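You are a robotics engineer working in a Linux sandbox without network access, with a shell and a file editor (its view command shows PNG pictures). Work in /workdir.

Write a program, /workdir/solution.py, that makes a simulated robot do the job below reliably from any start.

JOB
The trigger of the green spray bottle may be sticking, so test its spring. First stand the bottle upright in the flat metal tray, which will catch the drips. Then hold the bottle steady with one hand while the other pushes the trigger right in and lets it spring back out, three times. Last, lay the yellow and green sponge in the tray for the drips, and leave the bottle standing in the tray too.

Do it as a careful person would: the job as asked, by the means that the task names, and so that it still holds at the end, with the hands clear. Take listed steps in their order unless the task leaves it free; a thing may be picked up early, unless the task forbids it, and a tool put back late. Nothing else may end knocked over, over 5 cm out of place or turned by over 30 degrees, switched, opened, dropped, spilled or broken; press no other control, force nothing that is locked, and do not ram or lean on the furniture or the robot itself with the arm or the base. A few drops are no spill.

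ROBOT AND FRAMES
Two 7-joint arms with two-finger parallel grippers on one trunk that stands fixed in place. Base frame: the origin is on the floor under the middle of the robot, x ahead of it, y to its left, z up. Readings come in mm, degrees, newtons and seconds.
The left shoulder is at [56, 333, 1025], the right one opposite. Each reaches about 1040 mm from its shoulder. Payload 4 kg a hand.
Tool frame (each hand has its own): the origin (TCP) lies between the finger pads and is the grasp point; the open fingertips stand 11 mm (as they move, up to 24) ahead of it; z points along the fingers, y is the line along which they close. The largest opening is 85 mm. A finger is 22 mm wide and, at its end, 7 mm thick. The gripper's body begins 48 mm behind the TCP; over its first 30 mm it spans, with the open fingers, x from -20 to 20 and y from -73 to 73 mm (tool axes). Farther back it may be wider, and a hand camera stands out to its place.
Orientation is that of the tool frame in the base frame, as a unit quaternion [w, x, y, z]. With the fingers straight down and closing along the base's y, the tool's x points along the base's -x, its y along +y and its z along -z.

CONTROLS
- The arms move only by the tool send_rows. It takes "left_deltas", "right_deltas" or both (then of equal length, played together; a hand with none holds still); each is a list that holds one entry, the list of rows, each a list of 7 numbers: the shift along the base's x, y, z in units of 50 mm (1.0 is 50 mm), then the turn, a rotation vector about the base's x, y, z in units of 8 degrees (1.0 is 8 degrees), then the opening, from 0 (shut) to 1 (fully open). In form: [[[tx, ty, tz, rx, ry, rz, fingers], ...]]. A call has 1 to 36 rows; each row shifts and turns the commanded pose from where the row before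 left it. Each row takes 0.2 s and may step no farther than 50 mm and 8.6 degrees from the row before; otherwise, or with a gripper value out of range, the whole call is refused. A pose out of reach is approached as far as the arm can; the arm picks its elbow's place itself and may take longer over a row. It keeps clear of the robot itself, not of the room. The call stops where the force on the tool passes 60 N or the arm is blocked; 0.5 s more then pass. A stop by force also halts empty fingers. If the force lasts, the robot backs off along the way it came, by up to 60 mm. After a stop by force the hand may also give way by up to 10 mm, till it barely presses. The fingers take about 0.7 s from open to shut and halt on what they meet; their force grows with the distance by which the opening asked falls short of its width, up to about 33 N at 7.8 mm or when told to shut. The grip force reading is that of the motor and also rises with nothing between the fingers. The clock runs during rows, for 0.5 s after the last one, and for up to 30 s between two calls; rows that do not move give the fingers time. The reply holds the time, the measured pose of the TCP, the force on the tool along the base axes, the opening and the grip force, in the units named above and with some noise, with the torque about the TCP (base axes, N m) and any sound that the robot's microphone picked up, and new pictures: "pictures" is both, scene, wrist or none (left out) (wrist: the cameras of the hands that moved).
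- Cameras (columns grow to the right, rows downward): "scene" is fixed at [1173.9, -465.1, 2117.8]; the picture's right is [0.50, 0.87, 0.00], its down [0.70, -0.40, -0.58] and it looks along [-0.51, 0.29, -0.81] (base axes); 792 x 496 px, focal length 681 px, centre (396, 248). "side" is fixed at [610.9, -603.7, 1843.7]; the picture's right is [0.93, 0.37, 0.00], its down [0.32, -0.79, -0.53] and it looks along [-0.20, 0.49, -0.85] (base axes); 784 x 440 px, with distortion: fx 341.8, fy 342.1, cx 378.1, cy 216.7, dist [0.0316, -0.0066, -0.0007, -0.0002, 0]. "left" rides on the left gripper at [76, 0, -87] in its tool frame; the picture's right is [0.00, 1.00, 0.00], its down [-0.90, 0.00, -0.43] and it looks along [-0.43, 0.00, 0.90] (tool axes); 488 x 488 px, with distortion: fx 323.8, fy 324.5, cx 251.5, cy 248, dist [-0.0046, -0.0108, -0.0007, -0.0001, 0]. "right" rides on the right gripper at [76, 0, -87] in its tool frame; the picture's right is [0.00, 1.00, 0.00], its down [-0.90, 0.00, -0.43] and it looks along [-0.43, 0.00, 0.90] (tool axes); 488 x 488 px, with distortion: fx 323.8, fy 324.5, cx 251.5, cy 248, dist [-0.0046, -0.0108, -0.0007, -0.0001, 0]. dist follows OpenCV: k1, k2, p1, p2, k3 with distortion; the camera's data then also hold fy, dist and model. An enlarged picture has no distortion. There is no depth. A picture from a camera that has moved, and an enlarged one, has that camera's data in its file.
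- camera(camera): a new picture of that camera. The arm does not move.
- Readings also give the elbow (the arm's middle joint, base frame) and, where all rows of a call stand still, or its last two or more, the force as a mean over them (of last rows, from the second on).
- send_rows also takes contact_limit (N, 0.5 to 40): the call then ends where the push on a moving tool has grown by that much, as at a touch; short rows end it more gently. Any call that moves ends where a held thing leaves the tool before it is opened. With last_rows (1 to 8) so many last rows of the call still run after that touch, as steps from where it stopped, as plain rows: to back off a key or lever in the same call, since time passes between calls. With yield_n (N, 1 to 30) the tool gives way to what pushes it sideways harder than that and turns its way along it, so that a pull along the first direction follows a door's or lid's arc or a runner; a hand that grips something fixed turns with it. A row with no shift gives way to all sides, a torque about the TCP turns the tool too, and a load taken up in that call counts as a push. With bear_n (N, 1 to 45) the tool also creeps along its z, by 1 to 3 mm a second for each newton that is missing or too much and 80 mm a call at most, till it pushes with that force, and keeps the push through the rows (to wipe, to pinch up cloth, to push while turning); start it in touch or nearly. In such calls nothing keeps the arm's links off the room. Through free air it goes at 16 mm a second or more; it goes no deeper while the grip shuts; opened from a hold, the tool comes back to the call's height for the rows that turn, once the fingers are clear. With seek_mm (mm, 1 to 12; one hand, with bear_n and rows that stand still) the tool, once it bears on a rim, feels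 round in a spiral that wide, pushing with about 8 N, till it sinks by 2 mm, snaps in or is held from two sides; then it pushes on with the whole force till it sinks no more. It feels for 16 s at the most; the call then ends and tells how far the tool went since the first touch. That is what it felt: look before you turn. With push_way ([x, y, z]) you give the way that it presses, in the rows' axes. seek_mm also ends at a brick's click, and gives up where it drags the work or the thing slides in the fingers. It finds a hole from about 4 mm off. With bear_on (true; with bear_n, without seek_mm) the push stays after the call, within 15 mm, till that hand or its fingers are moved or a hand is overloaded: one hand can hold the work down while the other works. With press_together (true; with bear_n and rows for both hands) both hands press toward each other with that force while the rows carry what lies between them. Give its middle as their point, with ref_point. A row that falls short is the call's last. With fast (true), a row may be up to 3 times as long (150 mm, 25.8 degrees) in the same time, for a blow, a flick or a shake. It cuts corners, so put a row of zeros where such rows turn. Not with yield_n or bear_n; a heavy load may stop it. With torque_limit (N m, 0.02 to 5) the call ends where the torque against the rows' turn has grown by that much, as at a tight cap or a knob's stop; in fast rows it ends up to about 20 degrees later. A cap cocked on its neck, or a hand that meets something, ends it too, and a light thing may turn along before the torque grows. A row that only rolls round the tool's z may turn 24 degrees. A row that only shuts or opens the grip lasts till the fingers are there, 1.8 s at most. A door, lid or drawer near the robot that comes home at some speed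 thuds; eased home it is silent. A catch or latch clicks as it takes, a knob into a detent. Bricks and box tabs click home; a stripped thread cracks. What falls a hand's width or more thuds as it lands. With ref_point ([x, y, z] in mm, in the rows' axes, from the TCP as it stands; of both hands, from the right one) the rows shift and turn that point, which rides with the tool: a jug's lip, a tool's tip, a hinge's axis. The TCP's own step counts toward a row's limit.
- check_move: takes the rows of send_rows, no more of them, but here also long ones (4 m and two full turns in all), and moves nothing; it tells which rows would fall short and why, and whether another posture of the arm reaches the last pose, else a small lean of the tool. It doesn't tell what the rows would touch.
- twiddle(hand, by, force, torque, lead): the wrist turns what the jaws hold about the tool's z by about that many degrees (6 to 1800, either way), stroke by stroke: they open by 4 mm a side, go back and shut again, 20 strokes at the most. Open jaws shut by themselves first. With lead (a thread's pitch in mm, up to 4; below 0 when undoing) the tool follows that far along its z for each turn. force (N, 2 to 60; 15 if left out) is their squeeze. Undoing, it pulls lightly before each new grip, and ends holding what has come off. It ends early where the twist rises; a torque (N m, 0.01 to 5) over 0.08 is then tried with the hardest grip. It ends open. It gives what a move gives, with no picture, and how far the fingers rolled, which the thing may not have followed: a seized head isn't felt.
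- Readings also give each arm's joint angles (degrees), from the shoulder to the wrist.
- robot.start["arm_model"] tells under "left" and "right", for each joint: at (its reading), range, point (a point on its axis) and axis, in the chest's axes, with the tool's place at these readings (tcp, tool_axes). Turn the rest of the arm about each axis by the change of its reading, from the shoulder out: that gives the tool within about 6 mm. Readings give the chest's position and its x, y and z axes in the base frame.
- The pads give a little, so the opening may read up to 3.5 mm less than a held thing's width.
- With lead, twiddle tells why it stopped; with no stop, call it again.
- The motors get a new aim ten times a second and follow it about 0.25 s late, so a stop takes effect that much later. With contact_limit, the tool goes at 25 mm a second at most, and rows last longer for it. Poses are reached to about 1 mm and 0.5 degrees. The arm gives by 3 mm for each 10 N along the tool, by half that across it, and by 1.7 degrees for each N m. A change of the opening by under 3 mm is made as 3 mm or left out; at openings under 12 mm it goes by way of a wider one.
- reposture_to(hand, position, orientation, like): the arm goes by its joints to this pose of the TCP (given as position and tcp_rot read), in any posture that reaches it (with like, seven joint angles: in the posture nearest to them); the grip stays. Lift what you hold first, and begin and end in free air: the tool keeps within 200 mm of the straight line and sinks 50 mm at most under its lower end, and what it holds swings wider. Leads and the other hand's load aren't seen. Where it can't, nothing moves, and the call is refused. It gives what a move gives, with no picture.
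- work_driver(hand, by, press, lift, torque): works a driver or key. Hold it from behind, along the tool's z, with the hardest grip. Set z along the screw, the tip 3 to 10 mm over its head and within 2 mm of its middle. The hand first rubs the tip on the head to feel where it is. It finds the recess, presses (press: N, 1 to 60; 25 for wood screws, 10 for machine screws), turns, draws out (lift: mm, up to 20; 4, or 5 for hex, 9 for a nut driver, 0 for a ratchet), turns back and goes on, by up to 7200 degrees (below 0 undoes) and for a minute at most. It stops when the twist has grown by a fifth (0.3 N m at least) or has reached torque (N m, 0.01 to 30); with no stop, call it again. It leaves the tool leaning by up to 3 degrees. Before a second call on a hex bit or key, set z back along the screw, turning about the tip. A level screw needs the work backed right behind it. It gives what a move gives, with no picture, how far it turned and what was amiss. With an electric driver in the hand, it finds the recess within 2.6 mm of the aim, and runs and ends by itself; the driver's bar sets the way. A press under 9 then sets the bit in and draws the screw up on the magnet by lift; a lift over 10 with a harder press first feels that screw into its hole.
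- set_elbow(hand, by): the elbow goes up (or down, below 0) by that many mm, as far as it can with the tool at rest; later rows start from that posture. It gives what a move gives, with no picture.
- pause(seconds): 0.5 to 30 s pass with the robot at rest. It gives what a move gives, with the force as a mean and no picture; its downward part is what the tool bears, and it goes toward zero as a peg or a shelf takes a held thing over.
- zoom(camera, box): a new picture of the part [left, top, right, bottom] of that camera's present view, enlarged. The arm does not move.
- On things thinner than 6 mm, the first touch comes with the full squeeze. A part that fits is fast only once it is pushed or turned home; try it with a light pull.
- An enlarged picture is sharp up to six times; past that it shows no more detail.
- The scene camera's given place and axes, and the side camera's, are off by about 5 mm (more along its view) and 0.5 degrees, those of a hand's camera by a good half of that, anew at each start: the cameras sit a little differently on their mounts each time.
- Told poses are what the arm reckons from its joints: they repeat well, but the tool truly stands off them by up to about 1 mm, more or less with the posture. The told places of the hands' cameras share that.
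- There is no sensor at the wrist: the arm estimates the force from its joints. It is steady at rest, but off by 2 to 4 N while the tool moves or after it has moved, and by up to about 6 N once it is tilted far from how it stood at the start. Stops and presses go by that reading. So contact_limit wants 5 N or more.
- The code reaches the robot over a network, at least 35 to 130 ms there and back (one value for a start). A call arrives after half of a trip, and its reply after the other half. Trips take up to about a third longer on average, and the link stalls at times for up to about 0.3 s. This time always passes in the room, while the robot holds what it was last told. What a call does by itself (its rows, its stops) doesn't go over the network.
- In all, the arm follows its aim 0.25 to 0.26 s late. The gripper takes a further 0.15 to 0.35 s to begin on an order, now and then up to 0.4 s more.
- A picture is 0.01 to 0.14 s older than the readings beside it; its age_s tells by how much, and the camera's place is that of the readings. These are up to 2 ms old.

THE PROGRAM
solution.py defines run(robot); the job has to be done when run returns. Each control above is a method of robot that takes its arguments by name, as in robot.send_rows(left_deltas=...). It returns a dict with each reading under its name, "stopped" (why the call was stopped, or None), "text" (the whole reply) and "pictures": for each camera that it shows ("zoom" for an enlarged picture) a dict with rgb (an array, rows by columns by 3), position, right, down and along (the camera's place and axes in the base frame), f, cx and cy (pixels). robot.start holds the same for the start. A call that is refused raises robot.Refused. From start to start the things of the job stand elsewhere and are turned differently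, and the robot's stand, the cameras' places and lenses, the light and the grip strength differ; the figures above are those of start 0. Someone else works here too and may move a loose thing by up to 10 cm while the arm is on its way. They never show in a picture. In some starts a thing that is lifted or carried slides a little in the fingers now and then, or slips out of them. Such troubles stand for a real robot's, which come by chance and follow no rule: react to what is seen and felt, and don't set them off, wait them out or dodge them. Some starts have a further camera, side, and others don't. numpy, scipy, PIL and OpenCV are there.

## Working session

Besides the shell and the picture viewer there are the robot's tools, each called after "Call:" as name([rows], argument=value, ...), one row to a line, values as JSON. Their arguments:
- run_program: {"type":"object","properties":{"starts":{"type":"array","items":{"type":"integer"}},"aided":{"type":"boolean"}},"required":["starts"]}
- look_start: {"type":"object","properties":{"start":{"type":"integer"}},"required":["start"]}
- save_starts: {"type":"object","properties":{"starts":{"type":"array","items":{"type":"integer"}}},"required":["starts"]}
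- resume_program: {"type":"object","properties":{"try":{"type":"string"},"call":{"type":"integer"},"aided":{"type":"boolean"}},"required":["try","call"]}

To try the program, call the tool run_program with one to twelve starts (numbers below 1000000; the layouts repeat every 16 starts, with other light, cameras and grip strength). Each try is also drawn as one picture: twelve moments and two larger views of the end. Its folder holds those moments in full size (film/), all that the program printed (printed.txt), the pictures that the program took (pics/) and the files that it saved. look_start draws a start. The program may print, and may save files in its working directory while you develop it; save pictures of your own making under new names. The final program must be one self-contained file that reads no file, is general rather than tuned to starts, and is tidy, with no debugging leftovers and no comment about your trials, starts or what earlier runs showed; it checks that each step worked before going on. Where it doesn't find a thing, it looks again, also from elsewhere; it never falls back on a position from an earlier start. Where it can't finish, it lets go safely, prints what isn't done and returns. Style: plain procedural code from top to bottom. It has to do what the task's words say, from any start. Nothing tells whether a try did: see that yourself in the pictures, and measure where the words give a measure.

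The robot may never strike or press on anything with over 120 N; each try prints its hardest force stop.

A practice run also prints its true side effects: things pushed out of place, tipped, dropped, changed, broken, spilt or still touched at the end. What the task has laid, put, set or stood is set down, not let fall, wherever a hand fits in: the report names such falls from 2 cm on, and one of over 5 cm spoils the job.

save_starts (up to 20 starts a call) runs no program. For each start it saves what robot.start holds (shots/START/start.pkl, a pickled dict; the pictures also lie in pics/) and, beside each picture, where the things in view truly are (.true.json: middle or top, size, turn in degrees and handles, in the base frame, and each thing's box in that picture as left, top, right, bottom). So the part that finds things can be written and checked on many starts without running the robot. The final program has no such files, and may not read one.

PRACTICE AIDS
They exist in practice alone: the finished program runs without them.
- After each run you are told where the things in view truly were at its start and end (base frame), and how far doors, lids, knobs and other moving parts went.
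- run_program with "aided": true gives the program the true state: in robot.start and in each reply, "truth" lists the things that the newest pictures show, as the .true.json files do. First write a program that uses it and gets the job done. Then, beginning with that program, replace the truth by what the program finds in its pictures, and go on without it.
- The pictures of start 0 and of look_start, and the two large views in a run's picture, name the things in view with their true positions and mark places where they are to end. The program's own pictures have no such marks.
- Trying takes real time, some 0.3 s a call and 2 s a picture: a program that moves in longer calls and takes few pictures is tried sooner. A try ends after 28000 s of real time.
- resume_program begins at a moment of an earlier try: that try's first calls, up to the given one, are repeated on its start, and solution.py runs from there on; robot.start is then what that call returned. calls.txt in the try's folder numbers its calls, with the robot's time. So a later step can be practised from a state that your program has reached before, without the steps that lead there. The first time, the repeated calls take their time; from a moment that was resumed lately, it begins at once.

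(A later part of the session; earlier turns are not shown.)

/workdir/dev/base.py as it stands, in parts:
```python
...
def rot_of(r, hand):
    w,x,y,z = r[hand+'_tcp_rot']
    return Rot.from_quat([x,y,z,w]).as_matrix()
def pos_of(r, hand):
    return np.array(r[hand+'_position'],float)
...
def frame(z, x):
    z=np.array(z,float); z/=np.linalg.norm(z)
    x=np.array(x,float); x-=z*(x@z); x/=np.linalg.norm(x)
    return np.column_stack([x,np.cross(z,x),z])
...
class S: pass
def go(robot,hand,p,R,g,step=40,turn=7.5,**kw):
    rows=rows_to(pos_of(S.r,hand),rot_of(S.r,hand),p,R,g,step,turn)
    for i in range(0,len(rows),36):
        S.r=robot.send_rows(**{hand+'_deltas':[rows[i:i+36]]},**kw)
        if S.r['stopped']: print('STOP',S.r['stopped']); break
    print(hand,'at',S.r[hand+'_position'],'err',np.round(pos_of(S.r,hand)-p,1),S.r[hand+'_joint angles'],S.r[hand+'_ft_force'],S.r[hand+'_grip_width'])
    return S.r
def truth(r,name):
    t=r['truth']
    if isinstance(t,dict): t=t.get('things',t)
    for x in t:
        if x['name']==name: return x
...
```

View /workdir/tmp/a.png

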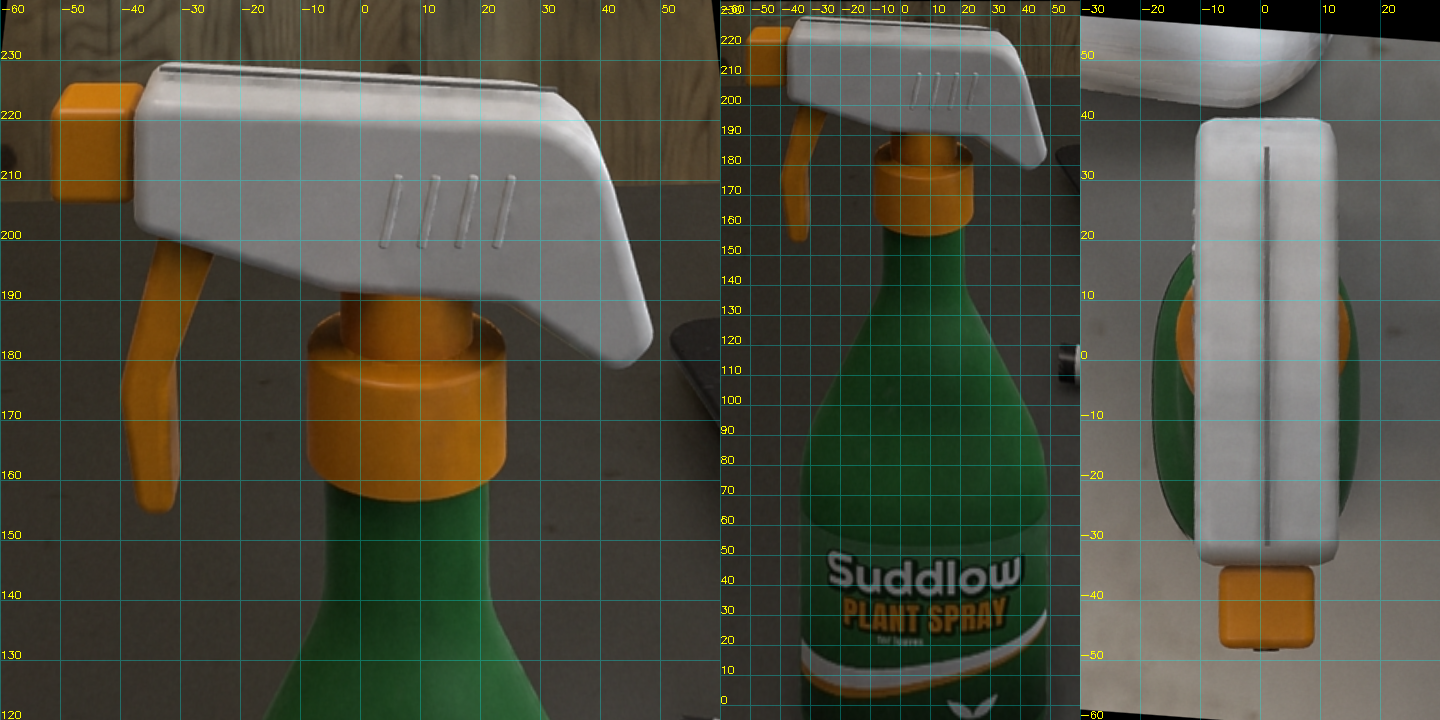

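```bash
cd /workdir; cat >> dev/base.py <<'EOF'
def down(yaw):
    a=math.radians(yaw); return frame([0,0,-1],[math.cos(a),math.sin(a),0])
def yaw_of(R): return math.degrees(math.atan2(R[1,0],R[0,0]))
def wrap(a): return (a+180)%360-180
def go_down(robot,hand,p,yaw,g,step=40,turn=7.5,**kw):
    R0=rot_of(S.r,hand); p0=pos_of(S.r,hand); p=np.array(p,float)
    sh=np.array([60,330 if hand=='left' else -330])
    rad=lambda v: math.degrees(math.atan2(v[1]-sh[1],v[0]-sh[0]))
    t=wrap(yaw-yaw_of(R0)); j7=S.r[hand+'_joint angles'][6]
    t=min((t-360,t,t+360),key=lambda t:abs(j7-(t-(rad(p)-rad(p0)))))
    n=max(1,math.ceil(np.linalg.norm(p-p0)/step),math.ceil(abs(t)/turn))
    rows=[]; Rp=R0
    for i in range(1,n+1):
        Ri=down(yaw_of(R0)+t*i/n)
        rows+=[[*map(float,(p-p0)/n/50),*map(float,Rot.from_matrix(Ri@Rp.T).as_rotvec(degrees=True)/8),float(g)]]; Rp=Ri
    for i in range(0,len(rows),36):
        S.r=robot.send_rows(**{hand+'_deltas':[rows[i:i+36]]},**kw)
        if S.r['stopped']: print('STOP',S.r['stopped']); break
    print(hand,'t',S.r['time'],'at',S.r[hand+'_position'],'err',np.round(pos_of(S.r,hand)-p,1),S.r[hand+'_joint angles'],S.r[hand+'_ft_force'],S.r[hand+'_grip_width'])
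    return S.r
def grip(robot,hand,g,**kw):
    S.r=robot.send_rows(**{hand+'_deltas':[[[0,0,0,0,0,0,float(g)]]*3]},**kw)
    print(hand,'grip t',S.r['time'],S.r[hand+'_grip_width'],S.r[hand+'_grasp_force'],S.r[hand+'_ft_force'],S.r[hand+'_torque'],S.r['stopped'])
    return S.r
EOF
cat dev/base.py > solution.py; cat >> solution.py <<'EOF'

def run(robot):
    S.r=robot.start
    b=truth(S.r,'small spray bottle'); c=np.array(b['centre']); tray=np.array(truth(S.r,'drying tray')['centre'])
    psi=b['yaw']+180; a=math.radians(psi); u=np.array([math.cos(a),math.sin(a),0])
    ax=c-8.5*u; ax[2]=860
    go_down(robot,'right',[480,-330,1200],0,1)
    cam=psi if abs(wrap(psi))<90 else psi+180
    p=pos_of(S.r,'left'); p[2]=1200
    go(robot,'left',p,rot_of(S.r,'left'),1)
    go_down(robot,'left',ax+[0,0,350],cam,1,pictures='wrist')
    go_down(robot,'left',ax+[0,0,270],cam,1,pictures='wrist')
    go_down(robot,'left',ax+[0,0,209],cam,1,pictures='wrist')
    grip(robot,'left',0,pictures='wrist')
    go_down(robot,'left',ax+[0,0,209+35],cam,0,step=15,pictures='wrist')
    print(robot.pause(seconds=0.5)['text'])
    goal=tray+[0,100,0]; goal[2]=860
    cam2=cam+(-90-psi)
    go_down(robot,'left',goal+[0,0,209+35],cam2,0,step=20,turn=6,pictures='both')
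    print(truth(S.r,'small spray bottle'))
    go_down(robot,'left',goal+[0,0,209-6],cam2,0,step=4,contact_limit=7,pictures='wrist')
    print(S.r['text']); print(truth(S.r,'small spray bottle'))
    grip(robot,'left',1,pictures='wrist')
    print(truth(S.r,'small spray bottle'))
    grip(robot,'left',0,pictures='wrist')
    print(truth(S.r,'small spray bottle'),truth(S.r,'small spray bottle trigger'))
    L=pos_of(S.r,'left')
    R=frame([0,1,0],[1,0,0])
    base=np.array([L[0],L[1],truth(S.r,'small spray bottle')['foot_top_z'][0]])
    go(robot,'right',base+[0,-250,200],R,0,pictures='both')
    go(robot,'right',base+[0,-46.5-24-12,164],R,0,pictures='both')
    print(S.r['text'])
    for i in range(32):
        S.r=robot.send_rows(right_deltas=[[[0,0.02,0,0,0,0,0],[0]*7,[0]*7]],pictures='wrist')
        t=truth(S.r,'small spray bottle trigger'); bb=truth(S.r,'small spray bottle')
        print(i,S.r['right_position'],S.r['right_ft_force'],S.r['left_position'],S.r['left_ft_force'],S.r['left_torque'],t and t['now'],bb and (bb['centre'],bb['tilt']),S.r['stopped'])
        if abs(S.r['right_ft_force'][1])>40: break
    print(S.r['text'])
    robot.camera(camera='scene')
    go(robot,'right',base+[0,-46.5-24-12,164],R,0,pictures='both')
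    print(truth(S.r,'small spray bottle trigger'))
EOF
```

```text
(no output)
```

Call:
run_program(starts=[0], aided=true)

```text
start 0: the program ran to its end; ended at 68 s after 48 calls; force stops 0; side effects: sprayer is still touched; picture: runs/004_start0/film.png
truly, at the start (base frame, mm): small spray bottle middle [579.0, 465.0, 972.0], turned -4.0 degrees; drying tray middle [544.0, 80.0, 869.0], turned -90.0 degrees; small spray bottle trigger middle [548.0, 467.0, 1040.0], turned to -0.0 degrees (shut 0.0, open 20.0); sponge middle [556.0, -467.0, 876.0]; wooden spoon middle [709.0, 30.0, 868.0], turned 88.0 degrees
truly, at the end (base frame, mm): small spray bottle middle [544.0, 170.0, 976.0], turned 90.0 degrees; drying tray middle [544.0, 80.0, 869.0], turned -90.0 degrees; small spray bottle trigger middle [544.0, 139.0, 1044.0], turned to -0.0 degrees (shut 0.0, open 20.0); sponge middle [556.0, -467.0, 876.0]; wooden spoon middle [709.0, 30.0, 868.0], turned 88.0 degrees; flour scoop middle [714.0, 370.0, 881.0], turned -86.0 degrees; small stock pot middle [894.0, 160.0, 951.0], turned -90.0 degrees; oat tub middle [854.0, 430.0, 945.0], turned -90.0 degrees; bench burner knob middle [832.0, -172.0, 923.0], turned to 0.0 degrees (shut 0.0, open 160.0)
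truly, parts that move: small spray bottle trigger turns from 0 (shut) to 20 (open) degrees: -0 at the start, -0 to -0 on the way, -0 at the end; kitchen scale tare button slides from 0 (shut) to 2 (open) mm: -0 at the start, -0 to -0 on the way, -0 at the end; bench burner knob turns from 0 (shut) to 160 (open) degrees: 0 at the start, 0 to 0 on the way, 0 at the end
.0, 976.0], 0) None
23 [436.5, -113.3, 1124.1] [0.3, -0.9, 0.2] [543.6, 179.4, 1072.1] [-1.1, -0.2, 1.3] [-0.07, -0.27, 0.08] -0.0 ([543.0, 170.0, 976.0], 0) None
24 [436.6, -113.4, 1124.1] [0.3, -0.9, 0.2] [543.7, 179.4, 1072.0] [-1.0, 0.0, 1.4] [-0.06, -0.25, 0.08] -0.0 ([543.0, 170.0, 976.0], 0) None
25 [436.3, -111.4, 1123.7] [0.1, -0.8, 0.0] [543.7, 179.4, 1072.1] [-0.6, -0.4, 1.4] [-0.04, -0.28, 0.05] -0.0 ([544.0, 170.0, 976.0], 0) None
26 [437.3, -110.7, 1124.0] [-0.1, -0.9, -0.1] [543.8, 179.4, 1072.0] [-0.5, -0.3, 1.3] [-0.22, -0.2, 0.1] -0.0 ([544.0, 170.0, 976.0], 0) None
27 [436.2, -110.2, 1123.9] [0.0, -1.0, 0.0] [543.8, 179.3, 1072.0] [-0.3, 0.1, 1.3] [-0.13, -0.24, 0.08] -0.0 ([544.0, 170.0, 976.0], 0) None
28 [436.6, -109.2, 1123.8] [-0.2, -1.0, 0.2] [543.8, 179.4, 1072.0] [-0.1, 0.0, 1.7] [-0.04, -0.21, 0.08] -0.0 ([544.0, 170.0, 976.0], 0) None
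29 [436.3, -107.9, 1124.1] [-0.1, -0.5, -0.2] [543.8, 179.3, 1072.0] [-0.1, -0.1, 1.3] [-0.18, -0.24, 0.1] -0.0 ([544.0, 170.0, 976.0], 0) None
30 [437.0, -107.1, 1124.1] [0.1, -0.4, -0.1] [543.8, 179.4, 1072.1] [0.1, -0.2, 1.4] [-0.07, -0.26, 0.06] -0.0 ([544.0, 170.0, 976.0], 0) None
31 [436.5, -105.5, 1123.9] [0.2, -0.6, 0.1] [543.8, 179.4, 1072.1] [0.0, -0.3, 1.4] [-0.06, -0.23, 0.06] -0.0 ([544.0, 170.0, 976.0], 0) None
time: 66.9
left_position: [543.8, 179.4, 1072.1]
left_tcp_rot: [0.001, 0.708, 0.706, -0.001]
left_ft_force: [0.0, -0.3, 1.4]
left_mean force: [-0.07, -0.23, 1.4]
left_torque: [-0.06, -0.23, 0.06]
left_grip_width: 24.0
left_grasp_force: 32.7
left_joint angles: [26.6, 27.4, 16.8, 66.3, -7.7, 87.3, -101.1]
left_elbow: [236.8, 247.9, 1396.9]
right_position: [436.5, -105.5, 1123.9]
right_tcp_rot: [0.161, -0.679, 0.716, 0.0]
right_ft_force: [0.2, -0.6, 0.1]
right_mean force: [0.17, -0.53, 0.04]
right_torque: [0.09, -0.07, 0.22]
right_grip_width: 0.0
right_grasp_force: 26.7
right_joint angles: [-12.2, 61.1, -131.0, 89.8, 70.9, 113.7, 175.1]
right_elbow: [415.0, -422.9, 1232.2]
right joints allow a turn about the tool's z of: [360.0, 0.0]
chest position: [-0.0, -0.0, 1024.8]
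chest axes: [[1.0, 0.0, 0.0], [0.0, 1.0, 0.0], [0.0, 0.0, 1.0]]
right at [443.4, -90.4, 1116.7] err [-100.2 -187.3   88.7] [-8.0, 67.9, -138.6, 95.4, 79.6, 117.5, 175.5] [-0.5, -0.5, 0.2] 0.0
{'name': 'small spray bottle trigger', 'centre': [544.0, 139.0, 1044.0], 'handles': [[543.0, 133.0, 1039.0]], 'moves': 'turns', 'axis': [1.0, 0.0, 0.0], 'pivot': [544.0, 144.0, 1067.0], 'now': -0.0, 'shut_open': [0.0, 20.0]}
```

```bash
cd /workdir; head -c 5500 runs/004_start0/printed.txt; cat runs/004_start0/calls.txt | head -16
```

```text
right t 3.6 at [416.2, -162.2, 1140.8] err [-63.8 167.8 -59.2] [-16.7, 50.0, -114.4, 75.8, 52.1, 117.2, 175.1] [0.1, 0.9, 0.9] 85.1
left at [373.5, 268.8, 1199.8] err [ 0.1 -0.1 -0.2] [-52.0, 24.5, -100.7, 75.2, 25.4, 107.8, 138.5] [0.5, -0.3, 0.1] 85.1
left t 10.1 at [565.9, 447.5, 1207.2] err [-21.6 -16.9  -2.8] [-13.5, 35.0, -0.8, 27.1, 0.4, 117.8, 33.6] [-0.5, 0.7, -0.3] 85.1
left t 11.2 at [587.5, 463.5, 1131.0] err [ 0.  -0.9  1. ] [-13.6, 34.1, 1.8, 43.6, -1.1, 102.1, 18.7] [0.5, -0.7, 0.4] 85.1
left t 12.2 at [587.8, 464.7, 1068.5] err [ 0.3  0.3 -0.5] [-13.8, 33.2, 1.5, 56.6, -0.8, 90.3, 19.3] [-1.4, 0.7, 0.9] 85.1
left grip t 14.4 24.0 32.7 [0.3, -1.1, -0.4] [0.07, -0.06, -0.11] None
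left t 15.6 at [587.2, 465.4, 1104.2] err [-0.3  1.   0.2] [-13.8, 33.6, 1.7, 49.4, -1.0, 97.2, 18.9] [0.1, 0.7, -4.1] 24.0
time: 16.6
left_position: [587.1, 465.3, 1104.4]
left_tcp_rot: [0.0, 0.999, -0.033, -0.001]
left_ft_force: [0.0, 0.6, -3.9]
left_mean force: [0.02, 0.51, -3.88]
left_torque: [-0.22, -0.02, 0.02]
left_grip_width: 24.0
left_grasp_force: 32.3
left_joint angles: [-13.8, 33.5, 1.7, 49.4, -0.9, 97.2, 18.9]
left_elbow: [285.0, 391.1, 1375.0]
right_position: [415.9, -161.7, 1141.0]
right_tcp_rot: [0.003, -0.593, 0.805, 0.001]
right_ft_force: [-0.2, 0.7, 0.9]
right_mean force: [-0.19, 0.59, 0.89]
right_torque: [-0.07, 0.13, 0.06]
right_grip_width: 85.1
right_grasp_force: 0.0
right_joint angles: [-16.6, 49.9, -114.2, 75.7, 52.0, 117.2, 175.1]
right_elbow: [361.1, -434.1, 1300.0]
chest position: [0.1, 0.1, 1024.8]
chest axes: [[1.0, 0.0, -0.0001], [0.0, 1.0, -0.0001], [0.0001, 0.0001, 1.0]]
left t 20.4 at [545.2, 180.2, 1103.9] err [ 1.2  0.2 -0.1] [26.1, 27.7, 17.0, 60.1, -7.8, 93.5, -101.4] [-0.7, 0.6, -5.3] 24.0
{'name': 'small spray bottle', 'centre': [544.0, 171.0, 1008.0], 'size': [99.0, 52.0, 225.0], 'yaw': 90.0, 'tilt': 0, 'foot_top_z': [895.0, 1120.0]}
STOP stopped in row 11 (left hand): the force on the tool changed by as much as was asked; the commanded pose now lies on the row's line, as far along as the tool got
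left t 23.3 at [543.5, 179.4, 1072.3] err [-0.5 -0.6  9.3] [26.5, 27.6, 16.8, 66.0, -7.8, 87.8, -101.0] [-0.4, 1.5, -3.1] 24.0
time: 23.3
left_position: [543.5, 179.4, 1072.3]
left_tcp_rot: [-0.002, 0.708, 0.706, -0.002]
left_ft_force: [-0.4, 1.5, -3.1]
left_torque: [-0.42, -0.15, 0.09]
left_grip_width: 24.0
left_grasp_force: 32.7
left_joint angles: [26.5, 27.6, 16.8, 66.0, -7.8, 87.8, -101.0]
left_elbow: [238.7, 247.1, 1397.0]
right_position: [416.1, -161.4, 1140.7]
right_tcp_rot: [0.003, -0.594, 0.804, 0.001]
right_ft_force: [-0.4, 0.7, 0.9]
right_torque: [-0.11, 0.06, 0.06]
right_grip_width: 85.1
right_grasp_force: 0.1
right_joint angles: [-16.5, 49.9, -114.2, 75.7, 52.0, 117.2, 175.1]
right_elbow: [361.1, -434.1, 1300.0]
left joints allow a turn about the tool's z of: [320.0, -80.0]
chest position: [0.1, -0.0, 1024.8]
chest axes: [[1.0, 0.0, -0.0001], [0.0, 1.0, 0.0], [0.0001, 0.0, 1.0]]
stopped in row 11 (left hand): the force on the tool changed by as much as was asked; the commanded pose now lies on the row's line, as far along as the tool got
{'name': 'small spray bottle', 'centre': [543.0, 170.0, 976.0], 'size': [99.0, 52.0, 225.0], 'yaw': 90.0, 'tilt': 0, 'foot_top_z': [864.0, 1089.0]}
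left grip t 25.2 84.8 0.1 [-0.7, 0.1, 1.3] [-0.14, -0.21, 0.08] None
{'name': 'small spray bottle', 'centre': [543.0, 170.0, 976.0], 'size': [99.0, 52.0, 225.0], 'yaw': 90.0, 'tilt': 0, 'foot_top_z': [864.0, 1089.0]}
left grip t 27.2 24.0 33.4 [-0.8, -0.1, 1.4] [-0.12, -0.18, 0.08] None
{'name': 'small spray bottle', 'centre': [543.0, 170.0, 976.0], 'size': [99.0, 52.0, 225.0], 'yaw': 90.0, 'tilt': 0, 'foot_top_z': [864.0, 1089.0]} {'name': 'small spray bottle trigger', 'centre': [543.0, 139.0, 1044.0], 'handles': [[543.0, 133.0, 1039.0]], 'moves': 'turns', 'axis': [1.0, 0.0, 0.0], 'pivot': [543.0, 144.0, 1067.0], 'now': -0.0, 'shut_open': [0.0, 20.0]}
right at [433.1, -148.3, 1128.7] err [-110.5  -77.7   64.7] [-16.4, 60.8, -132.5, 88.5, 67.2, 117.3, 175.4] [1.2, 0.5, 1.0] 0.0
right at [436.6, -137.8, 1124.4] err [-107.  -234.7   96.4] [-14.9, 63.4, -135.7, 91.7, 70.9, 117.5, 175.2] [1.1, 0.3, 0.9] 0.0
time: 29.6
left_position: [543.6, 179.3, 1072.1]
left_tcp_rot: [0.001, 0.708, 0.706, -0.001]
left_ft_force: [-1.1, -0.1, 1.5]
left_torque: [-0.13, -0.26, 0.08]
left_grip_width: 24.0
left_grasp_force: 32.7
left_joint angles: [26.6, 27.4, 16.8, 66.3, -7.7, 87.3, -101.1]
left_elbow: [236.8, 247.9, 1396.9]
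right_position: [436.6, -137.8, 1124.4]
right_tcp_rot: [0.161, -0.679, 0.716, 0.0]
right_ft_force: [1.1, 0.3, 0.9]
right_torque: [-0.01, 0.04, 0.11]
right_grip_width: 0.0
right_grasp_force: 27.0
right_joint angles: [-14.9, 63.4, -135.7, 91.7, 70.9, 117.5, 175.2]
right_elbow: [418.0, -442.0, 1217.0]
right hand out of reach, approached as far as the arm can: row 1 (row 1: joint 6, 7 at its end (1 is at the shoulder); short by 7.0 mm and 3.0 degrees)
right joints allow a turn about the tool's z of: [360.0, 0.0]
chest position: [-0.0, -0.0, 1024.8]
chest axes: [[1.0, 0.0, 0.0], [0.0, 1.0, 0.0], [0.0, 0.0, 1.0]]
0 [437.0, -136.7, 1124.2] [1.3, -0.2, 1.1] [543.6, 179.4, 1072.1] [-1.1, -0.1, 1.3] [-0.11, -0.24, 0.08] -0.0 ([543.0, 170.0, 976.0], 0) None
1 [436.8, -135.5, 1124.1] [1.0, -0.5, 1.3] [543.6, 179.4, 1072.1] [-1.0, -0.1, 1.4] [-0.12, -0.22, 0.08] -0.0 ([543.0, 170.0, 976.0], 0) None
2 [437.3, -134.4, 1124.1] [1.2, -0.4, 1.1] [543.6, 179.4, 1072.1] [-1.1, -0.2, 1.4] [-0.08, -0.24, 0.08]1 3.6 s send_rows
2 4.3 s send_rows
3 10.1 s send_rows
4 11.2 s send_rows
5 12.2 s send_rows
6 14.4 s send_rows
7 15.6 s send_rows
8 16.6 s pause
9 20.4 s send_rows
10 23.3 s send_rows
11 25.2 s send_rows
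12 27.2 s send_rows
13 28.8 s send_rows
14 29.6 s send_rows
15 30.8 s send_rows
16 31.9 s send_rows
```

```bash
cd /workdir; cat >> dev/base.py <<'EOF'
def Rz(a): return Rot.from_euler('z',a,degrees=True).as_matrix()
def rotvec(R): return Rot.from_matrix(R).as_rotvec(degrees=True)
def path_rows(p0,R0,p1,R1,g,way=0,step=40,turn=7.5):
    x,y,z,w=Rot.from_matrix(R1@R0.T).as_quat()
    spin=wrap(2*math.degrees(math.atan2(z,w)))
    if way: spin-=math.copysign(360,spin)
    swing=rotvec(Rz(-spin)@R1@R0.T); d=np.array(p1,float)-p0
    n=max(1,math.ceil(np.linalg.norm(d)/step),math.ceil(math.hypot(spin,np.linalg.norm(swing))/turn))
    Rs=[Rz(spin*i/n)@Rot.from_rotvec(swing*i/n,degrees=True).as_matrix() for i in range(n+1)]
    return [[*map(float,d/n/50),*map(float,rotvec(b@a.T)/8),float(g)] for a,b in zip(Rs,Rs[1:])]
def mv(robot,hand,p,R,g,step=40,turn=7.5,**kw):
    p0,R0=pos_of(S.r,hand),rot_of(S.r,hand)
    for way in (0,1):
        c=robot.check_move(**{hand+'_deltas':[path_rows(p0,R0,p,R,g,way,200,30)]})
        print('  check',way,c['text'][:200],[k for k in c if k not in('text','truth')])
        if 'fall short' not in c['text']: break
    else: way=0
    rows=path_rows(p0,R0,p,R,g,way,step,turn)
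    for i in range(0,len(rows),36):
        S.r=robot.send_rows(**{hand+'_deltas':[rows[i:i+36]]},**kw)
        if S.r['stopped']: print('STOP',S.r['stopped']); break
    print(hand,'t',S.r['time'],'at',S.r[hand+'_position'],'err',np.round(pos_of(S.r,hand)-p,1),S.r[hand+'_joint angles'],S.r[hand+'_ft_force'],S.r[hand+'_grip_width'])
    return S.r
def pitched(yaw,pitch):
    return Rz(yaw)@Rot.from_euler('y',-pitch,degrees=True).as_matrix()@down(0)
EOF
cat dev/base.py > solution.py; cat >> solution.py <<'EOF'

def run(robot):
    S.r=robot.start
    b=truth(S.r,'small spray bottle'); c=np.array(b['centre']); tray=np.array(truth(S.r,'drying tray')['centre'])
    psi=b['yaw']+180; a=math.radians(psi); u=np.array([math.cos(a),math.sin(a),0])
    ax=c-8.5*u; ax[2]=860
    mv(robot,'right',[450,-200,1250],pitched(15,25),1,pictures='wrist')
    cam=psi if abs(wrap(psi))<90 else psi+180
    p=pos_of(S.r,'left'); p[2]=1200
    mv(robot,'left',p,rot_of(S.r,'left'),1)
    mv(robot,'left',ax+[-80,0,400],pitched(10,25),1,pictures='wrist')
    mv(robot,'left',ax+[0,0,265],down(cam),1,pictures='wrist')
    mv(robot,'left',ax+[0,0,209],down(cam),1,pictures='wrist')
    grip(robot,'left',0,pictures='wrist')
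    mv(robot,'left',ax+[0,0,209+35],down(cam),0,step=15,pictures='wrist')
    goal=tray+[-40,100,0]; goal[2]=860
    cam2=cam+(-90-psi)
    mv(robot,'left',goal+[0,0,209+35],down(cam2),0,step=20,turn=6,pictures='both')
    robot.camera(camera='right')
    mv(robot,'left',goal+[0,0,209-6],down(cam2),0,step=4,contact_limit=7,pictures='wrist')
    grip(robot,'left',1,pictures='wrist')
    grip(robot,'left',0,pictures='wrist')
    print(truth(S.r,'small spray bottle'),truth(S.r,'small spray bottle trigger'))
    L=pos_of(S.r,'left')
    R=frame([0,1,0],[1,0,0])
    base=np.array([L[0],L[1],truth(S.r,'small spray bottle')['foot_top_z'][0]])
    mv(robot,'right',base+[0,-220,180],R,0,pictures='both')
    mv(robot,'right',base+[0,-46.5-24-12,164],R,0,pictures='both')
    print(S.r['text'])
    for i in range(32):
        S.r=robot.send_rows(right_deltas=[[[0,0.03,0,0,0,0,0],[0]*7,[0]*7]],pictures='wrist')
        t=truth(S.r,'small spray bottle trigger'); bb=truth(S.r,'small spray bottle')
        print(i,S.r['right_position'],S.r['right_mean force'],S.r['left_position'],S.r['left_ft_force'],S.r['left_torque'],t and t['now'],bb and (bb['centre'],bb['tilt']),S.r['stopped'])
        if abs(S.r['right_ft_force'][1])>32: break
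    robot.camera(camera='scene')
    mv(robot,'right',base+[0,-46.5-24-12,164],R,0,pictures='both')
    print(truth(S.r,'small spray bottle trigger'),truth(S.r,'small spray bottle'))
EOF
```

```text
(no output)
```

Call:
run_program(starts=[0], aided=true)

```text
start 0: the program ran to its end; ended at 74 s after 60 calls; force stops 0; side effects: sprayer is still touched; picture: runs/005_start0/film.png
truly, at the start (base frame, mm): small spray bottle middle [579.0, 465.0, 972.0], turned -4.0 degrees; drying tray middle [544.0, 80.0, 869.0], turned -90.0 degrees; small spray bottle trigger middle [548.0, 467.0, 1040.0], turned to -0.0 degrees (shut 0.0, open 20.0); sponge middle [556.0, -467.0, 876.0]; wooden spoon middle [709.0, 30.0, 868.0], turned 88.0 degrees
truly, at the end (base frame, mm): small spray bottle middle [504.0, 172.0, 977.0], turned 90.0 degrees; drying tray middle [544.0, 80.0, 869.0], turned -90.0 degrees; small spray bottle trigger middle [504.0, 141.0, 1044.0], turned to -0.0 degrees (shut 0.0, open 20.0); sponge middle [556.0, -467.0, 876.0]; wooden spoon middle [709.0, 30.0, 868.0], turned 88.0 degrees; flour scoop middle [714.0, 370.0, 881.0], turned -86.0 degrees; small stock pot middle [894.0, 160.0, 951.0], turned -90.0 degrees; bench burner knob middle [832.0, -172.0, 923.0], turned to 0.0 degrees (shut 0.0, open 160.0)
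truly, parts that move: small spray bottle trigger turns from 0 (shut) to 20 (open) degrees: -0 at the start, -0 to 20 on the way, -0 at the end; kitchen scale tare button slides from 0 (shut) to 2 (open) mm: -0 at the start, -0 to -0 on the way, -0 at the end; bench burner knob turns from 0 (shut) to 160 (open) degrees: 0 at the start, 0 to 0 on the way, 0 at the end; bench burner spark button slides from 0 (shut) to 6 (open) mm: -0 at the start, -0 to -0 on the way, -0 at the end
2, 0.08] 9.8 ([504.0, 176.0, 977.0], 1) None
19 [505.6, 123.2, 1026.3] [0.06, -10.22, 3.31] [505.6, 184.4, 1071.7] [1.4, 7.7, 0.6] [-0.15, 0.03, 0.07] 11.9 ([505.0, 176.0, 977.0], 1) None
20 [505.3, 124.1, 1026.1] [0.37, -10.46, 3.42] [505.5, 184.5, 1071.7] [1.3, 7.7, 0.6] [-0.13, 0.01, 0.05] 12.6 ([505.0, 176.0, 977.0], 1) None
21 [505.6, 125.9, 1026.1] [-0.2, -11.41, 3.13] [505.7, 185.2, 1071.8] [1.1, 8.0, 1.2] [0.01, -0.08, 0.08] 14.0 ([505.0, 177.0, 977.0], 1) None
22 [505.7, 126.9, 1026.0] [-0.46, -11.99, 3.33] [505.8, 185.4, 1071.8] [1.1, 8.2, 1.2] [0.01, -0.07, 0.07] 15.4 ([505.0, 177.0, 977.0], 1) None
23 [506.1, 127.8, 1025.9] [-0.74, -12.66, 3.38] [505.9, 185.6, 1071.8] [1.5, 8.9, 1.4] [-0.05, -0.08, 0.1] 16.3 ([505.0, 178.0, 977.0], 1) None
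24 [505.8, 129.0, 1026.1] [-0.34, -13.14, 3.39] [506.0, 185.8, 1071.7] [1.1, 9.2, 1.2] [-0.07, -0.08, 0.09] 18.1 ([505.0, 178.0, 977.0], 1) None
25 [506.2, 130.6, 1025.8] [-0.56, -13.57, 3.39] [506.1, 186.3, 1071.7] [1.7, 9.9, 1.1] [0.02, -0.09, 0.08] 19.4 ([505.0, 178.0, 977.0], 1) None
26 [506.6, 131.7, 1025.9] [-0.68, -14.26, 3.42] [506.4, 186.6, 1071.8] [0.5, 10.3, 1.3] [0.08, -0.3, 0.05] 20.0 ([505.0, 179.0, 977.0], 1) None
27 [506.5, 132.4, 1025.9] [-0.54, -15.68, 3.63] [506.3, 187.6, 1071.7] [0.7, 11.0, 1.3] [0.0, -0.25, 0.03] 20.0 ([506.0, 180.0, 977.0], 0) None
28 [507.0, 133.5, 1025.7] [-0.72, -16.1, 3.2] [506.8, 188.3, 1071.7] [1.6, 12.4, 0.4] [-0.01, -0.16, 0.05] 20.0 ([506.0, 181.0, 977.0], 1) None
29 [507.2, 134.5, 1025.7] [-0.68, -17.09, 2.71] [506.6, 189.2, 1071.5] [1.7, 13.9, 0.6] [0.07, -0.14, 0.02] 20.0 ([506.0, 182.0, 977.0], 1) None
30 [507.5, 135.2, 1025.5] [-1.02, -17.93, 2.99] [506.7, 189.9, 1071.7] [2.3, 14.8, 0.9] [0.04, -0.11, 0.02] 20.0 ([506.0, 182.0, 977.0], 1) None
31 [507.5, 136.4, 1025.5] [-0.9, -19.65, 3.1] [506.9, 190.7, 1071.8] [1.0, 16.0, 1.0] [0.12, -0.27, 0.04] 20.0 ([506.0, 183.0, 977.0], 1) None
  check 0 every row is in reach ['stopped', 'every row is in reach', 'pictures']
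right t 73.6 at [502.1, 107.4, 1029.5] err [-2.9  9.8  1.5] [18.6, 48.0, 4.1, 103.7, -105.0, 85.3, 61.7] [1.0, -0.5, 3.7] 0.0
{'name': 'small spray bottle trigger', 'centre': [504.0, 141.0, 1044.0], 'handles': [[504.0, 134.0, 1039.0]], 'moves': 'turns', 'axis': [1.0, -0.01, -0.01], 'pivot': [504.0, 145.0, 1067.0], 'now': -0.0, 'shut_open': [0.0, 20.0]} {'name': 'small spray bottle', 'centre': [504.0, 172.0, 977.0], 'size': [99.0, 52.0, 225.0], 'yaw': 90.0, 'tilt': 0, 'foot_top_z': [864.0, 1089.0]}
```

```bash
cd /workdir; cat runs/005_start0/printed.txt | cut -c1-260
```

```text
  check 0 every row is in reach ['stopped', 'every row is in reach', 'pictures']
right t 5.2 at [449.3, -201.2, 1249.4] err [-0.7 -1.2 -0.6] [29.5, -3.7, 9.0, 78.0, 2.8, 80.3, -5.3] [-1.3, -0.2, 0.2] 85.1
  check 0 every row is in reach ['stopped', 'every row is in reach', 'pictures']
left t 6.0 at [373.2, 269.0, 1200.1] err [0.  0.1 0.1] [-52.0, 24.5, -100.7, 75.1, 25.4, 107.9, 138.5] [-0.2, -0.3, 0.2] 85.1
  check 0 left hand would fall short: row 2, 3, 4, 5, 6 (row 2: joint 6, 7 at its end (1 is at the shoulder); short by 34.0 mm and 23.0 degrees; another posture of the arm reaches the last pose) ['stopped', 'left hand would fall short', 'pictures']
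  check 1 every row is in reach ['stopped', 'every row is in reach', 'pictures']
left t 11.9 at [508.6, 464.0, 1260.6] err [ 1.1 -0.4  0.6] [-56.2, 8.9, -46.3, 65.4, 5.7, 83.4, 2.2] [-0.1, -0.8, -0.1] 85.1
  check 0 every row is in reach ['stopped', 'every row is in reach', 'pictures']
left t 14.0 at [586.6, 465.5, 1125.1] err [-0.9  1.1  0.1] [-29.9, 38.8, -42.8, 43.9, 26.2, 103.9, 5.1] [0.5, 0.7, 0.0] 85.1
  check 0 every row is in reach ['stopped', 'every row is in reach', 'pictures']
left t 15.8 at [587.7, 462.8, 1067.8] err [ 0.2 -1.6 -1.2] [-32.7, 38.8, -42.5, 55.4, 25.0, 93.7, 3.0] [-0.1, 0.0, 0.3] 85.1
left grip t 17.9 24.0 32.7 [-0.5, 0.4, 0.3] [-0.05, -0.15, 0.07] None
  check 0 every row is in reach ['stopped', 'every row is in reach', 'pictures']
left t 19.4 at [587.7, 464.5, 1103.8] err [ 0.2  0.1 -0.2] [-31.0, 38.4, -41.8, 48.6, 24.7, 99.7, 4.2] [0.7, -0.2, -5.7] 24.0
  check 0 every row is in reach ['stopped', 'every row is in reach', 'pictures']
left t 24.0 at [504.4, 180.1, 1104.2] err [0.4 0.1 0.2] [2.6, 24.0, -26.6, 67.8, 10.6, 90.7, -117.0] [0.4, -0.7, -4.3] 24.0
  check 0 every row is in reach ['stopped', 'every row is in reach', 'pictures']
STOP stopped in row 11 (left hand): the force on the tool changed by as much as was asked; the commanded pose now lies on the row's line, as far along as the tool got
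left t 26.9 at [504.9, 180.4, 1072.2] err [0.9 0.4 9.2] [2.5, 24.4, -25.9, 73.2, 10.5, 85.1, -117.2] [0.3, 0.8, -2.7] 24.0
left grip t 28.9 84.8 0.2 [0.4, 1.4, 1.0] [-0.35, 0.08, 0.06] None
left grip t 30.8 24.0 32.9 [-0.2, 0.9, 0.9] [-0.27, 0.05, 0.08] None
{'name': 'small spray bottle', 'centre': [503.0, 172.0, 977.0], 'size': [99.0, 52.0, 225.0], 'yaw': 89.0, 'tilt': 1, 'foot_top_z': [864.0, 1089.0]} {'name': 'small spray bottle trigger', 'centre': [504.0, 141.0, 1044.0], 'handles': [[504.0, 134.0, 1039.0]], 'm
  check 0 every row is in reach ['stopped', 'every row is in reach', 'pictures']
right t 34.0 at [505.6, -39.9, 1044.8] err [0.6 0.  0.8] [4.6, 45.4, 10.8, 107.0, -90.9, 98.3, 61.8] [1.5, 0.7, 3.2] 0.0
  check 0 every row is in reach ['stopped', 'every row is in reach', 'pictures']
right t 35.5 at [504.4, 97.7, 1026.9] err [-0.6  0.1 -1.1] [18.3, 48.1, 5.3, 104.4, -105.0, 86.5, 62.5] [1.3, 0.6, 4.1] 0.0
time: 35.5
left_position: [505.0, 180.1, 1071.8]
left_tcp_rot: [-0.002, 0.708, 0.706, 0.0]
left_ft_force: [0.4, 0.2, 0.1]
left_torque: [-0.21, 0.19, 0.1]
left_grip_width: 24.0
left_grasp_force: 33.0
left_joint angles: [2.5, 24.4, -25.9, 73.3, 10.5, 85.0, -117.2]
left_elbow: [231.1, 329.1, 1409.1]
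right_position: [504.4, 97.7, 1026.9]
right_tcp_rot: [0.707, -0.707, -0.001, -0.002]
right_ft_force: [1.3, 0.6, 4.1]
right_torque: [-0.62, -0.3, 0.23]
right_grip_width: 0.0
right_grasp_force: 26.3
right_joint angles: [18.3, 48.1, 5.3, 104.4, -105.0, 86.5, 62.5]
right_elbow: [359.3, -236.9, 1304.9]
right joints allow a turn about the tool's z of: [240.0, -120.0]
chest position: [-0.0, -0.0, 1024.8]
chest axes: [[1.0, 0.0, 0.0], [0.0, 1.0, 0.0], [0.0, 0.0, 1.0]]
0 [505.0, 98.9, 1027.3] [1.64, 0.83, 4.56] [505.0, 180.1, 1071.8] [0.4, 0.3, 0.2] [-0.18, 0.18, 0.1] -0.0 ([503.0, 172.0, 977.0], 1) None
1 [504.5, 100.5, 1027.0] [1.45, 1.29, 4.35] [504.9, 180.1, 1071.8] [0.4, 0.3, 0.1] [-0.19, 0.19, 0.1] -0.0 ([503.0, 172.0, 977.0], 1) None
2 [504.3, 102.1, 1026.8] [1.58, 0.89, 4.26] [505.0, 180.1, 1071.8] [0.5, 0.3, 0.3] [-0.18, 0.23, 0.11] -0.0 ([503.0, 172.0, 977.0], 1) None
3 [504.1, 104.1, 1027.0] [1.51, 0.59, 4.2] [505.0, 180.1, 1071.8] [0.3, 0.2, 0.1] [-0.19, 0.19, 0.1] -0.0 ([503.0, 172.0, 977.0], 1) None
4 [504.5, 104.8, 1026.8] [1.42, 0.39, 3.88] [504.9, 180.1, 1071.8] [0.3, 0.3, 0.3] [-0.19, 0.19, 0.1] -0.0 ([503.0, 172.0, 977.0], 1) None
5 [504.4, 106.9, 1027.2] [1.3, 0.42, 3.63] [504.9, 180.1, 1071.8] [0.4, 0.2, 0.2] [-0.19, 0.2, 0.09] -0.0 ([503.0, 172.0, 977.0], 1) None
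6 [504.4, 108.2, 1027.4] [1.37, -0.13, 3.61] [504.9, 180.1, 1071.8] [0.5, 0.4, 0.4] [-0.2, 0.22, 0.09] -0.0 ([503.0, 172.0, 977.0], 1) None
7 [504.2, 109.7, 1027.3] [1.73, -0.02, 3.5] [504.9, 180.1, 1071.8] [0.5, 0.3, 0.2] [-0.2, 0.22, 0.1] -0.0 ([503.0, 172.0, 977.0], 1) None
8 [504.2, 110.9, 1027.4] [1.93, -1.08, 3.4] [504.9, 180.2, 1071.8] [0.1, 1.0, 0.1] [-0.24, 0.2, 0.06] -0.0 ([503.0, 172.0, 977.0], 1) None
9 [504.2, 111.4, 1027.6] [1.18, -3.95, 3.52] [504.7, 180.7, 1071.8] [0.7, 3.0, -0.1] [-0.24, 0.07, 0.08] -0.0 ([503.0, 172.0, 977.0], 1) None
10 [504.3, 111.7, 1027.6] [0.65, -5.03, 3.62] [504.8, 181.0, 1071.8] [0.9, 3.2, -0.2] [-0.26, 0.1, 0.11] -0.0 ([504.0, 172.0, 977.0], 1) None
11 [504.8, 113.4, 1027.4] [0.62, -6.32, 3.33] [504.8, 182.0, 1071.7] [0.9, 4.6, 1.2] [-0.25, 0.1, 0.05] 0.7 ([504.0, 173.0, 977.0], 1) None
12 [504.8, 114.3, 1027.1] [0.52, -6.71, 3.56] [504.9, 182.2, 1071.7] [1.0, 4.9, 1.2] [-0.27, 0.09, 0.05] 2.1 ([504.0, 174.0, 977.0], 1) None
13 [504.9, 115.7, 1026.9] [0.43, -7.03, 3.74] [504.9, 182.4, 1071.7] [1.2, 5.2, 1.2] [-0.26, 0.09, 0.06] 3.6 ([504.0, 174.0, 977.0], 1) None
14 [505.0, 117.3, 1026.8] [0.88, -7.67, 4.04] [505.1, 182.8, 1071.6] [0.5, 5.4, 1.0] [-0.22, 0.01, 0.04] 5.5 ([504.0, 174.0, 977.0], 1) None
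15 [505.1, 118.8, 1026.7] [1.1, -8.31, 3.56] [505.3, 183.4, 1071.6] [0.9, 6.0, 1.1] [-0.06, 0.01, 0.06] 6.1 ([504.0, 175.0, 977.0], 1) None
16 [505.2, 119.7, 1026.6] [0.53, -8.85, 3.31] [505.4, 183.5, 1071.6] [1.1, 6.0, 0.8] [-0.06, 0.02, 0.06] 7.6 ([504.0, 175.0, 977.0], 1) None
17 [505.5, 120.5, 1026.4] [0.26, -9.3, 3.4] [505.4, 183.7, 1071.6] [1.2, 6.3, 1.1] [-0.08, 0.04, 0.06] 8.8 ([504.0, 175.0, 977.0], 1) None
18 [505.5, 121.8, 1026.4] [-0.04, -9.7, 3.25] [505.5, 184.1, 1071.7] [1.4, 7.2, 0.5] [-0.12, 0.02, 0.08] 9.8 ([504.0, 176.0, 977.0], 1) None
19 [505.6, 123.2, 1026.3] [0.06, -10.22, 3.31] [505.6, 184.4, 1071.7] [1.4, 7.7, 0.6] [-0.15, 0.03, 0.07] 11.9 ([505.0, 176.0, 977.0], 1) None
20 [505.3, 124.1, 1026.1] [0.37, -10.46, 3.42] [505.5, 184.5, 1071.7] [1.3, 7.7, 0.6] [-0.13, 0.01, 0.05] 12.6 ([505.0, 176.0, 977.0], 1) None
21 [505.6, 125.9, 1026.1] [-0.2, -11.41, 3.13] [505.7, 185.2, 1071.8] [1.1, 8.0, 1.2] [0.01, -0.08, 0.08] 14.0 ([505.0, 177.0, 977.0], 1) None
22 [505.7, 126.9, 1026.0] [-0.46, -11.99, 3.33] [505.8, 185.4, 1071.8] [1.1, 8.2, 1.2] [0.01, -0.07, 0.07] 15.4 ([505.0, 177.0, 977.0], 1) None
23 [506.1, 127.8, 1025.9] [-0.74, -12.66, 3.38] [505.9, 185.6, 1071.8] [1.5, 8.9, 1.4] [-0.05, -0.08, 0.1] 16.3 ([505.0, 178.0, 977.0], 1) None
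24 [505.8, 129.0, 1026.1] [-0.34, -13.14, 3.39] [506.0, 185.8, 1071.7] [1.1, 9.2, 1.2] [-0.07, -0.08, 0.09] 18.1 ([505.0, 178.0, 977.0], 1) None
25 [506.2, 130.6, 1025.8] [-0.56, -13.57, 3.39] [506.1, 186.3, 1071.7] [1.7, 9.9, 1.1] [0.02, -0.09, 0.08] 19.4 ([505.0, 178.0, 977.0], 1) None
26 [506.6, 131.7, 1025.9] [-0.68, -14.26, 3.42] [506.4, 186.6, 1071.8] [0.5, 10.3, 1.3] [0.08, -0.3, 0.05] 20.0 ([505.0, 179.0, 977.0], 1) None
27 [506.5, 132.4, 1025.9] [-0.54, -15.68, 3.63] [506.3, 187.6, 1071.7] [0.7, 11.0, 1.3] [0.0, -0.25, 0.03] 20.0 ([506.0, 180.0, 977.0], 0) None
28 [507.0, 133.5, 1025.7] [-0.72, -16.1, 3.2] [506.8, 188.3, 1071.7] [1.6, 12.4, 0.4] [-0.01, -0.16, 0.05] 20.0 ([506.0, 181.0, 977.0], 1) None
29 [507.2, 134.5, 1025.7] [-0.68, -17.09, 2.71] [506.6, 189.2, 1071.5] [1.7, 13.9, 0.6] [0.07, -0.14, 0.02] 20.0 ([506.0, 182.0, 977.0], 1) None
30 [507.5, 135.2, 1025.5] [-1.02, -17.93, 2.99] [506.7, 189.9, 1071.7] [2.3, 14.8, 0.9] [0.04, -0.11, 0.02] 20.0 ([506.0, 182.0, 977.0], 1) None
31 [507.5, 136.4, 1025.5] [-0.9, -19.65, 3.1] [506.9, 190.7, 1071.8] [1.0, 16.0, 1.0] [0.12, -0.27, 0.04] 20.0 ([506.0, 183.0, 977.0], 1) None
  check 0 every row is in reach ['stopped', 'every row is in reach', 'pictures']
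right t 73.6 at [502.1, 107.4, 1029.5] err [-2.9  9.8  1.5] [18.6, 48.0, 4.1, 103.7, -105.0, 85.3, 61.7] [1.0, -0.5, 3.7] 0.0
{'name': 'small spray bottle trigger', 'centre': [504.0, 141.0, 1044.0], 'handles': [[504.0, 134.0, 1039.0]], 'moves': 'turns', 'axis': [1.0, -0.01, -0.01], 'pivot': [504.0, 145.0, 1067.0], 'now': -0.0, 'shut_open': [0.0, 20.0]} {'name': 'small spray bottle', 
```

```bash
cd /workdir; cat > dev/mont.py <<'EOF'
import sys,cv2,numpy as np,glob
def mont(fs,out,cols=4,h=390):
    ims=[]
    for f in fs:
        i=cv2.imread(f) if isinstance(f,str) else f
        s=h/max(i.shape[:2]); i=cv2.resize(i,None,fx=s,fy=s,interpolation=cv2.INTER_AREA)
        c=np.zeros((h,h,3),np.uint8); c[:i.shape[0],:i.shape[1]]=i[:h,:h]
        if isinstance(f,str): cv2.putText(c,f.split('/')[-1][:-4],(3,14),0,0.5,(0,255,255))
        ims.append(c)
    while len(ims)%cols: ims.append(ims[0]*0)
    cv2.imwrite(out,np.vstack([np.hstack(ims[i:i+cols]) for i in range(0,len(ims),cols)]))
if __name__=='__main__':
    mont(sys.argv[3:],'/workdir/tmp/a.png',int(sys.argv[1]),int(sys.argv[2]))
EOF
ls runs/005_start0/pics/*.png | xargs -n1 basename | tr '\n' ' '
```

```text
000_left.png 000_right.png 000_scene.png 000_side.png 002_right.png 008_left.png 011_left.png 013_left.png 014_left.png 017_left.png 019_left.png 019_scene.png 020_right.png 022_left.png 023_left.png 024_left.png 027_right.png 027_scene.png 029_right.png 029_scene.png 030_right.png 031_right.png 032_right.png 033_right.png 034_right.png 036_right.png 037_right.png 038_right.png 039_right.png 040_right.png 042_right.png 043_right.png 044_right.png 045_right.png 046_right.png 048_right.png 049_right.png 050_right.png 051_right.png 052_right.png 054_right.png 055_right.png 056_right.png 057_right.png 058_right.png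 060_right.png 061_right.png 062_right.png 063_right.png 064_right.png 066_right.png 067_right.png 068_scene.png 070_right.png 070_scene.png 
```

```bash
cd /workdir; P=runs/005_start0/pics; python3 dev/mont.py 4 390 $P/{002_right,008_left,011_left,013_left,017_left,020_right,023_left,027_right,029_right,050_right,067_right,068_scene}.png
```

```text
(no output)
```

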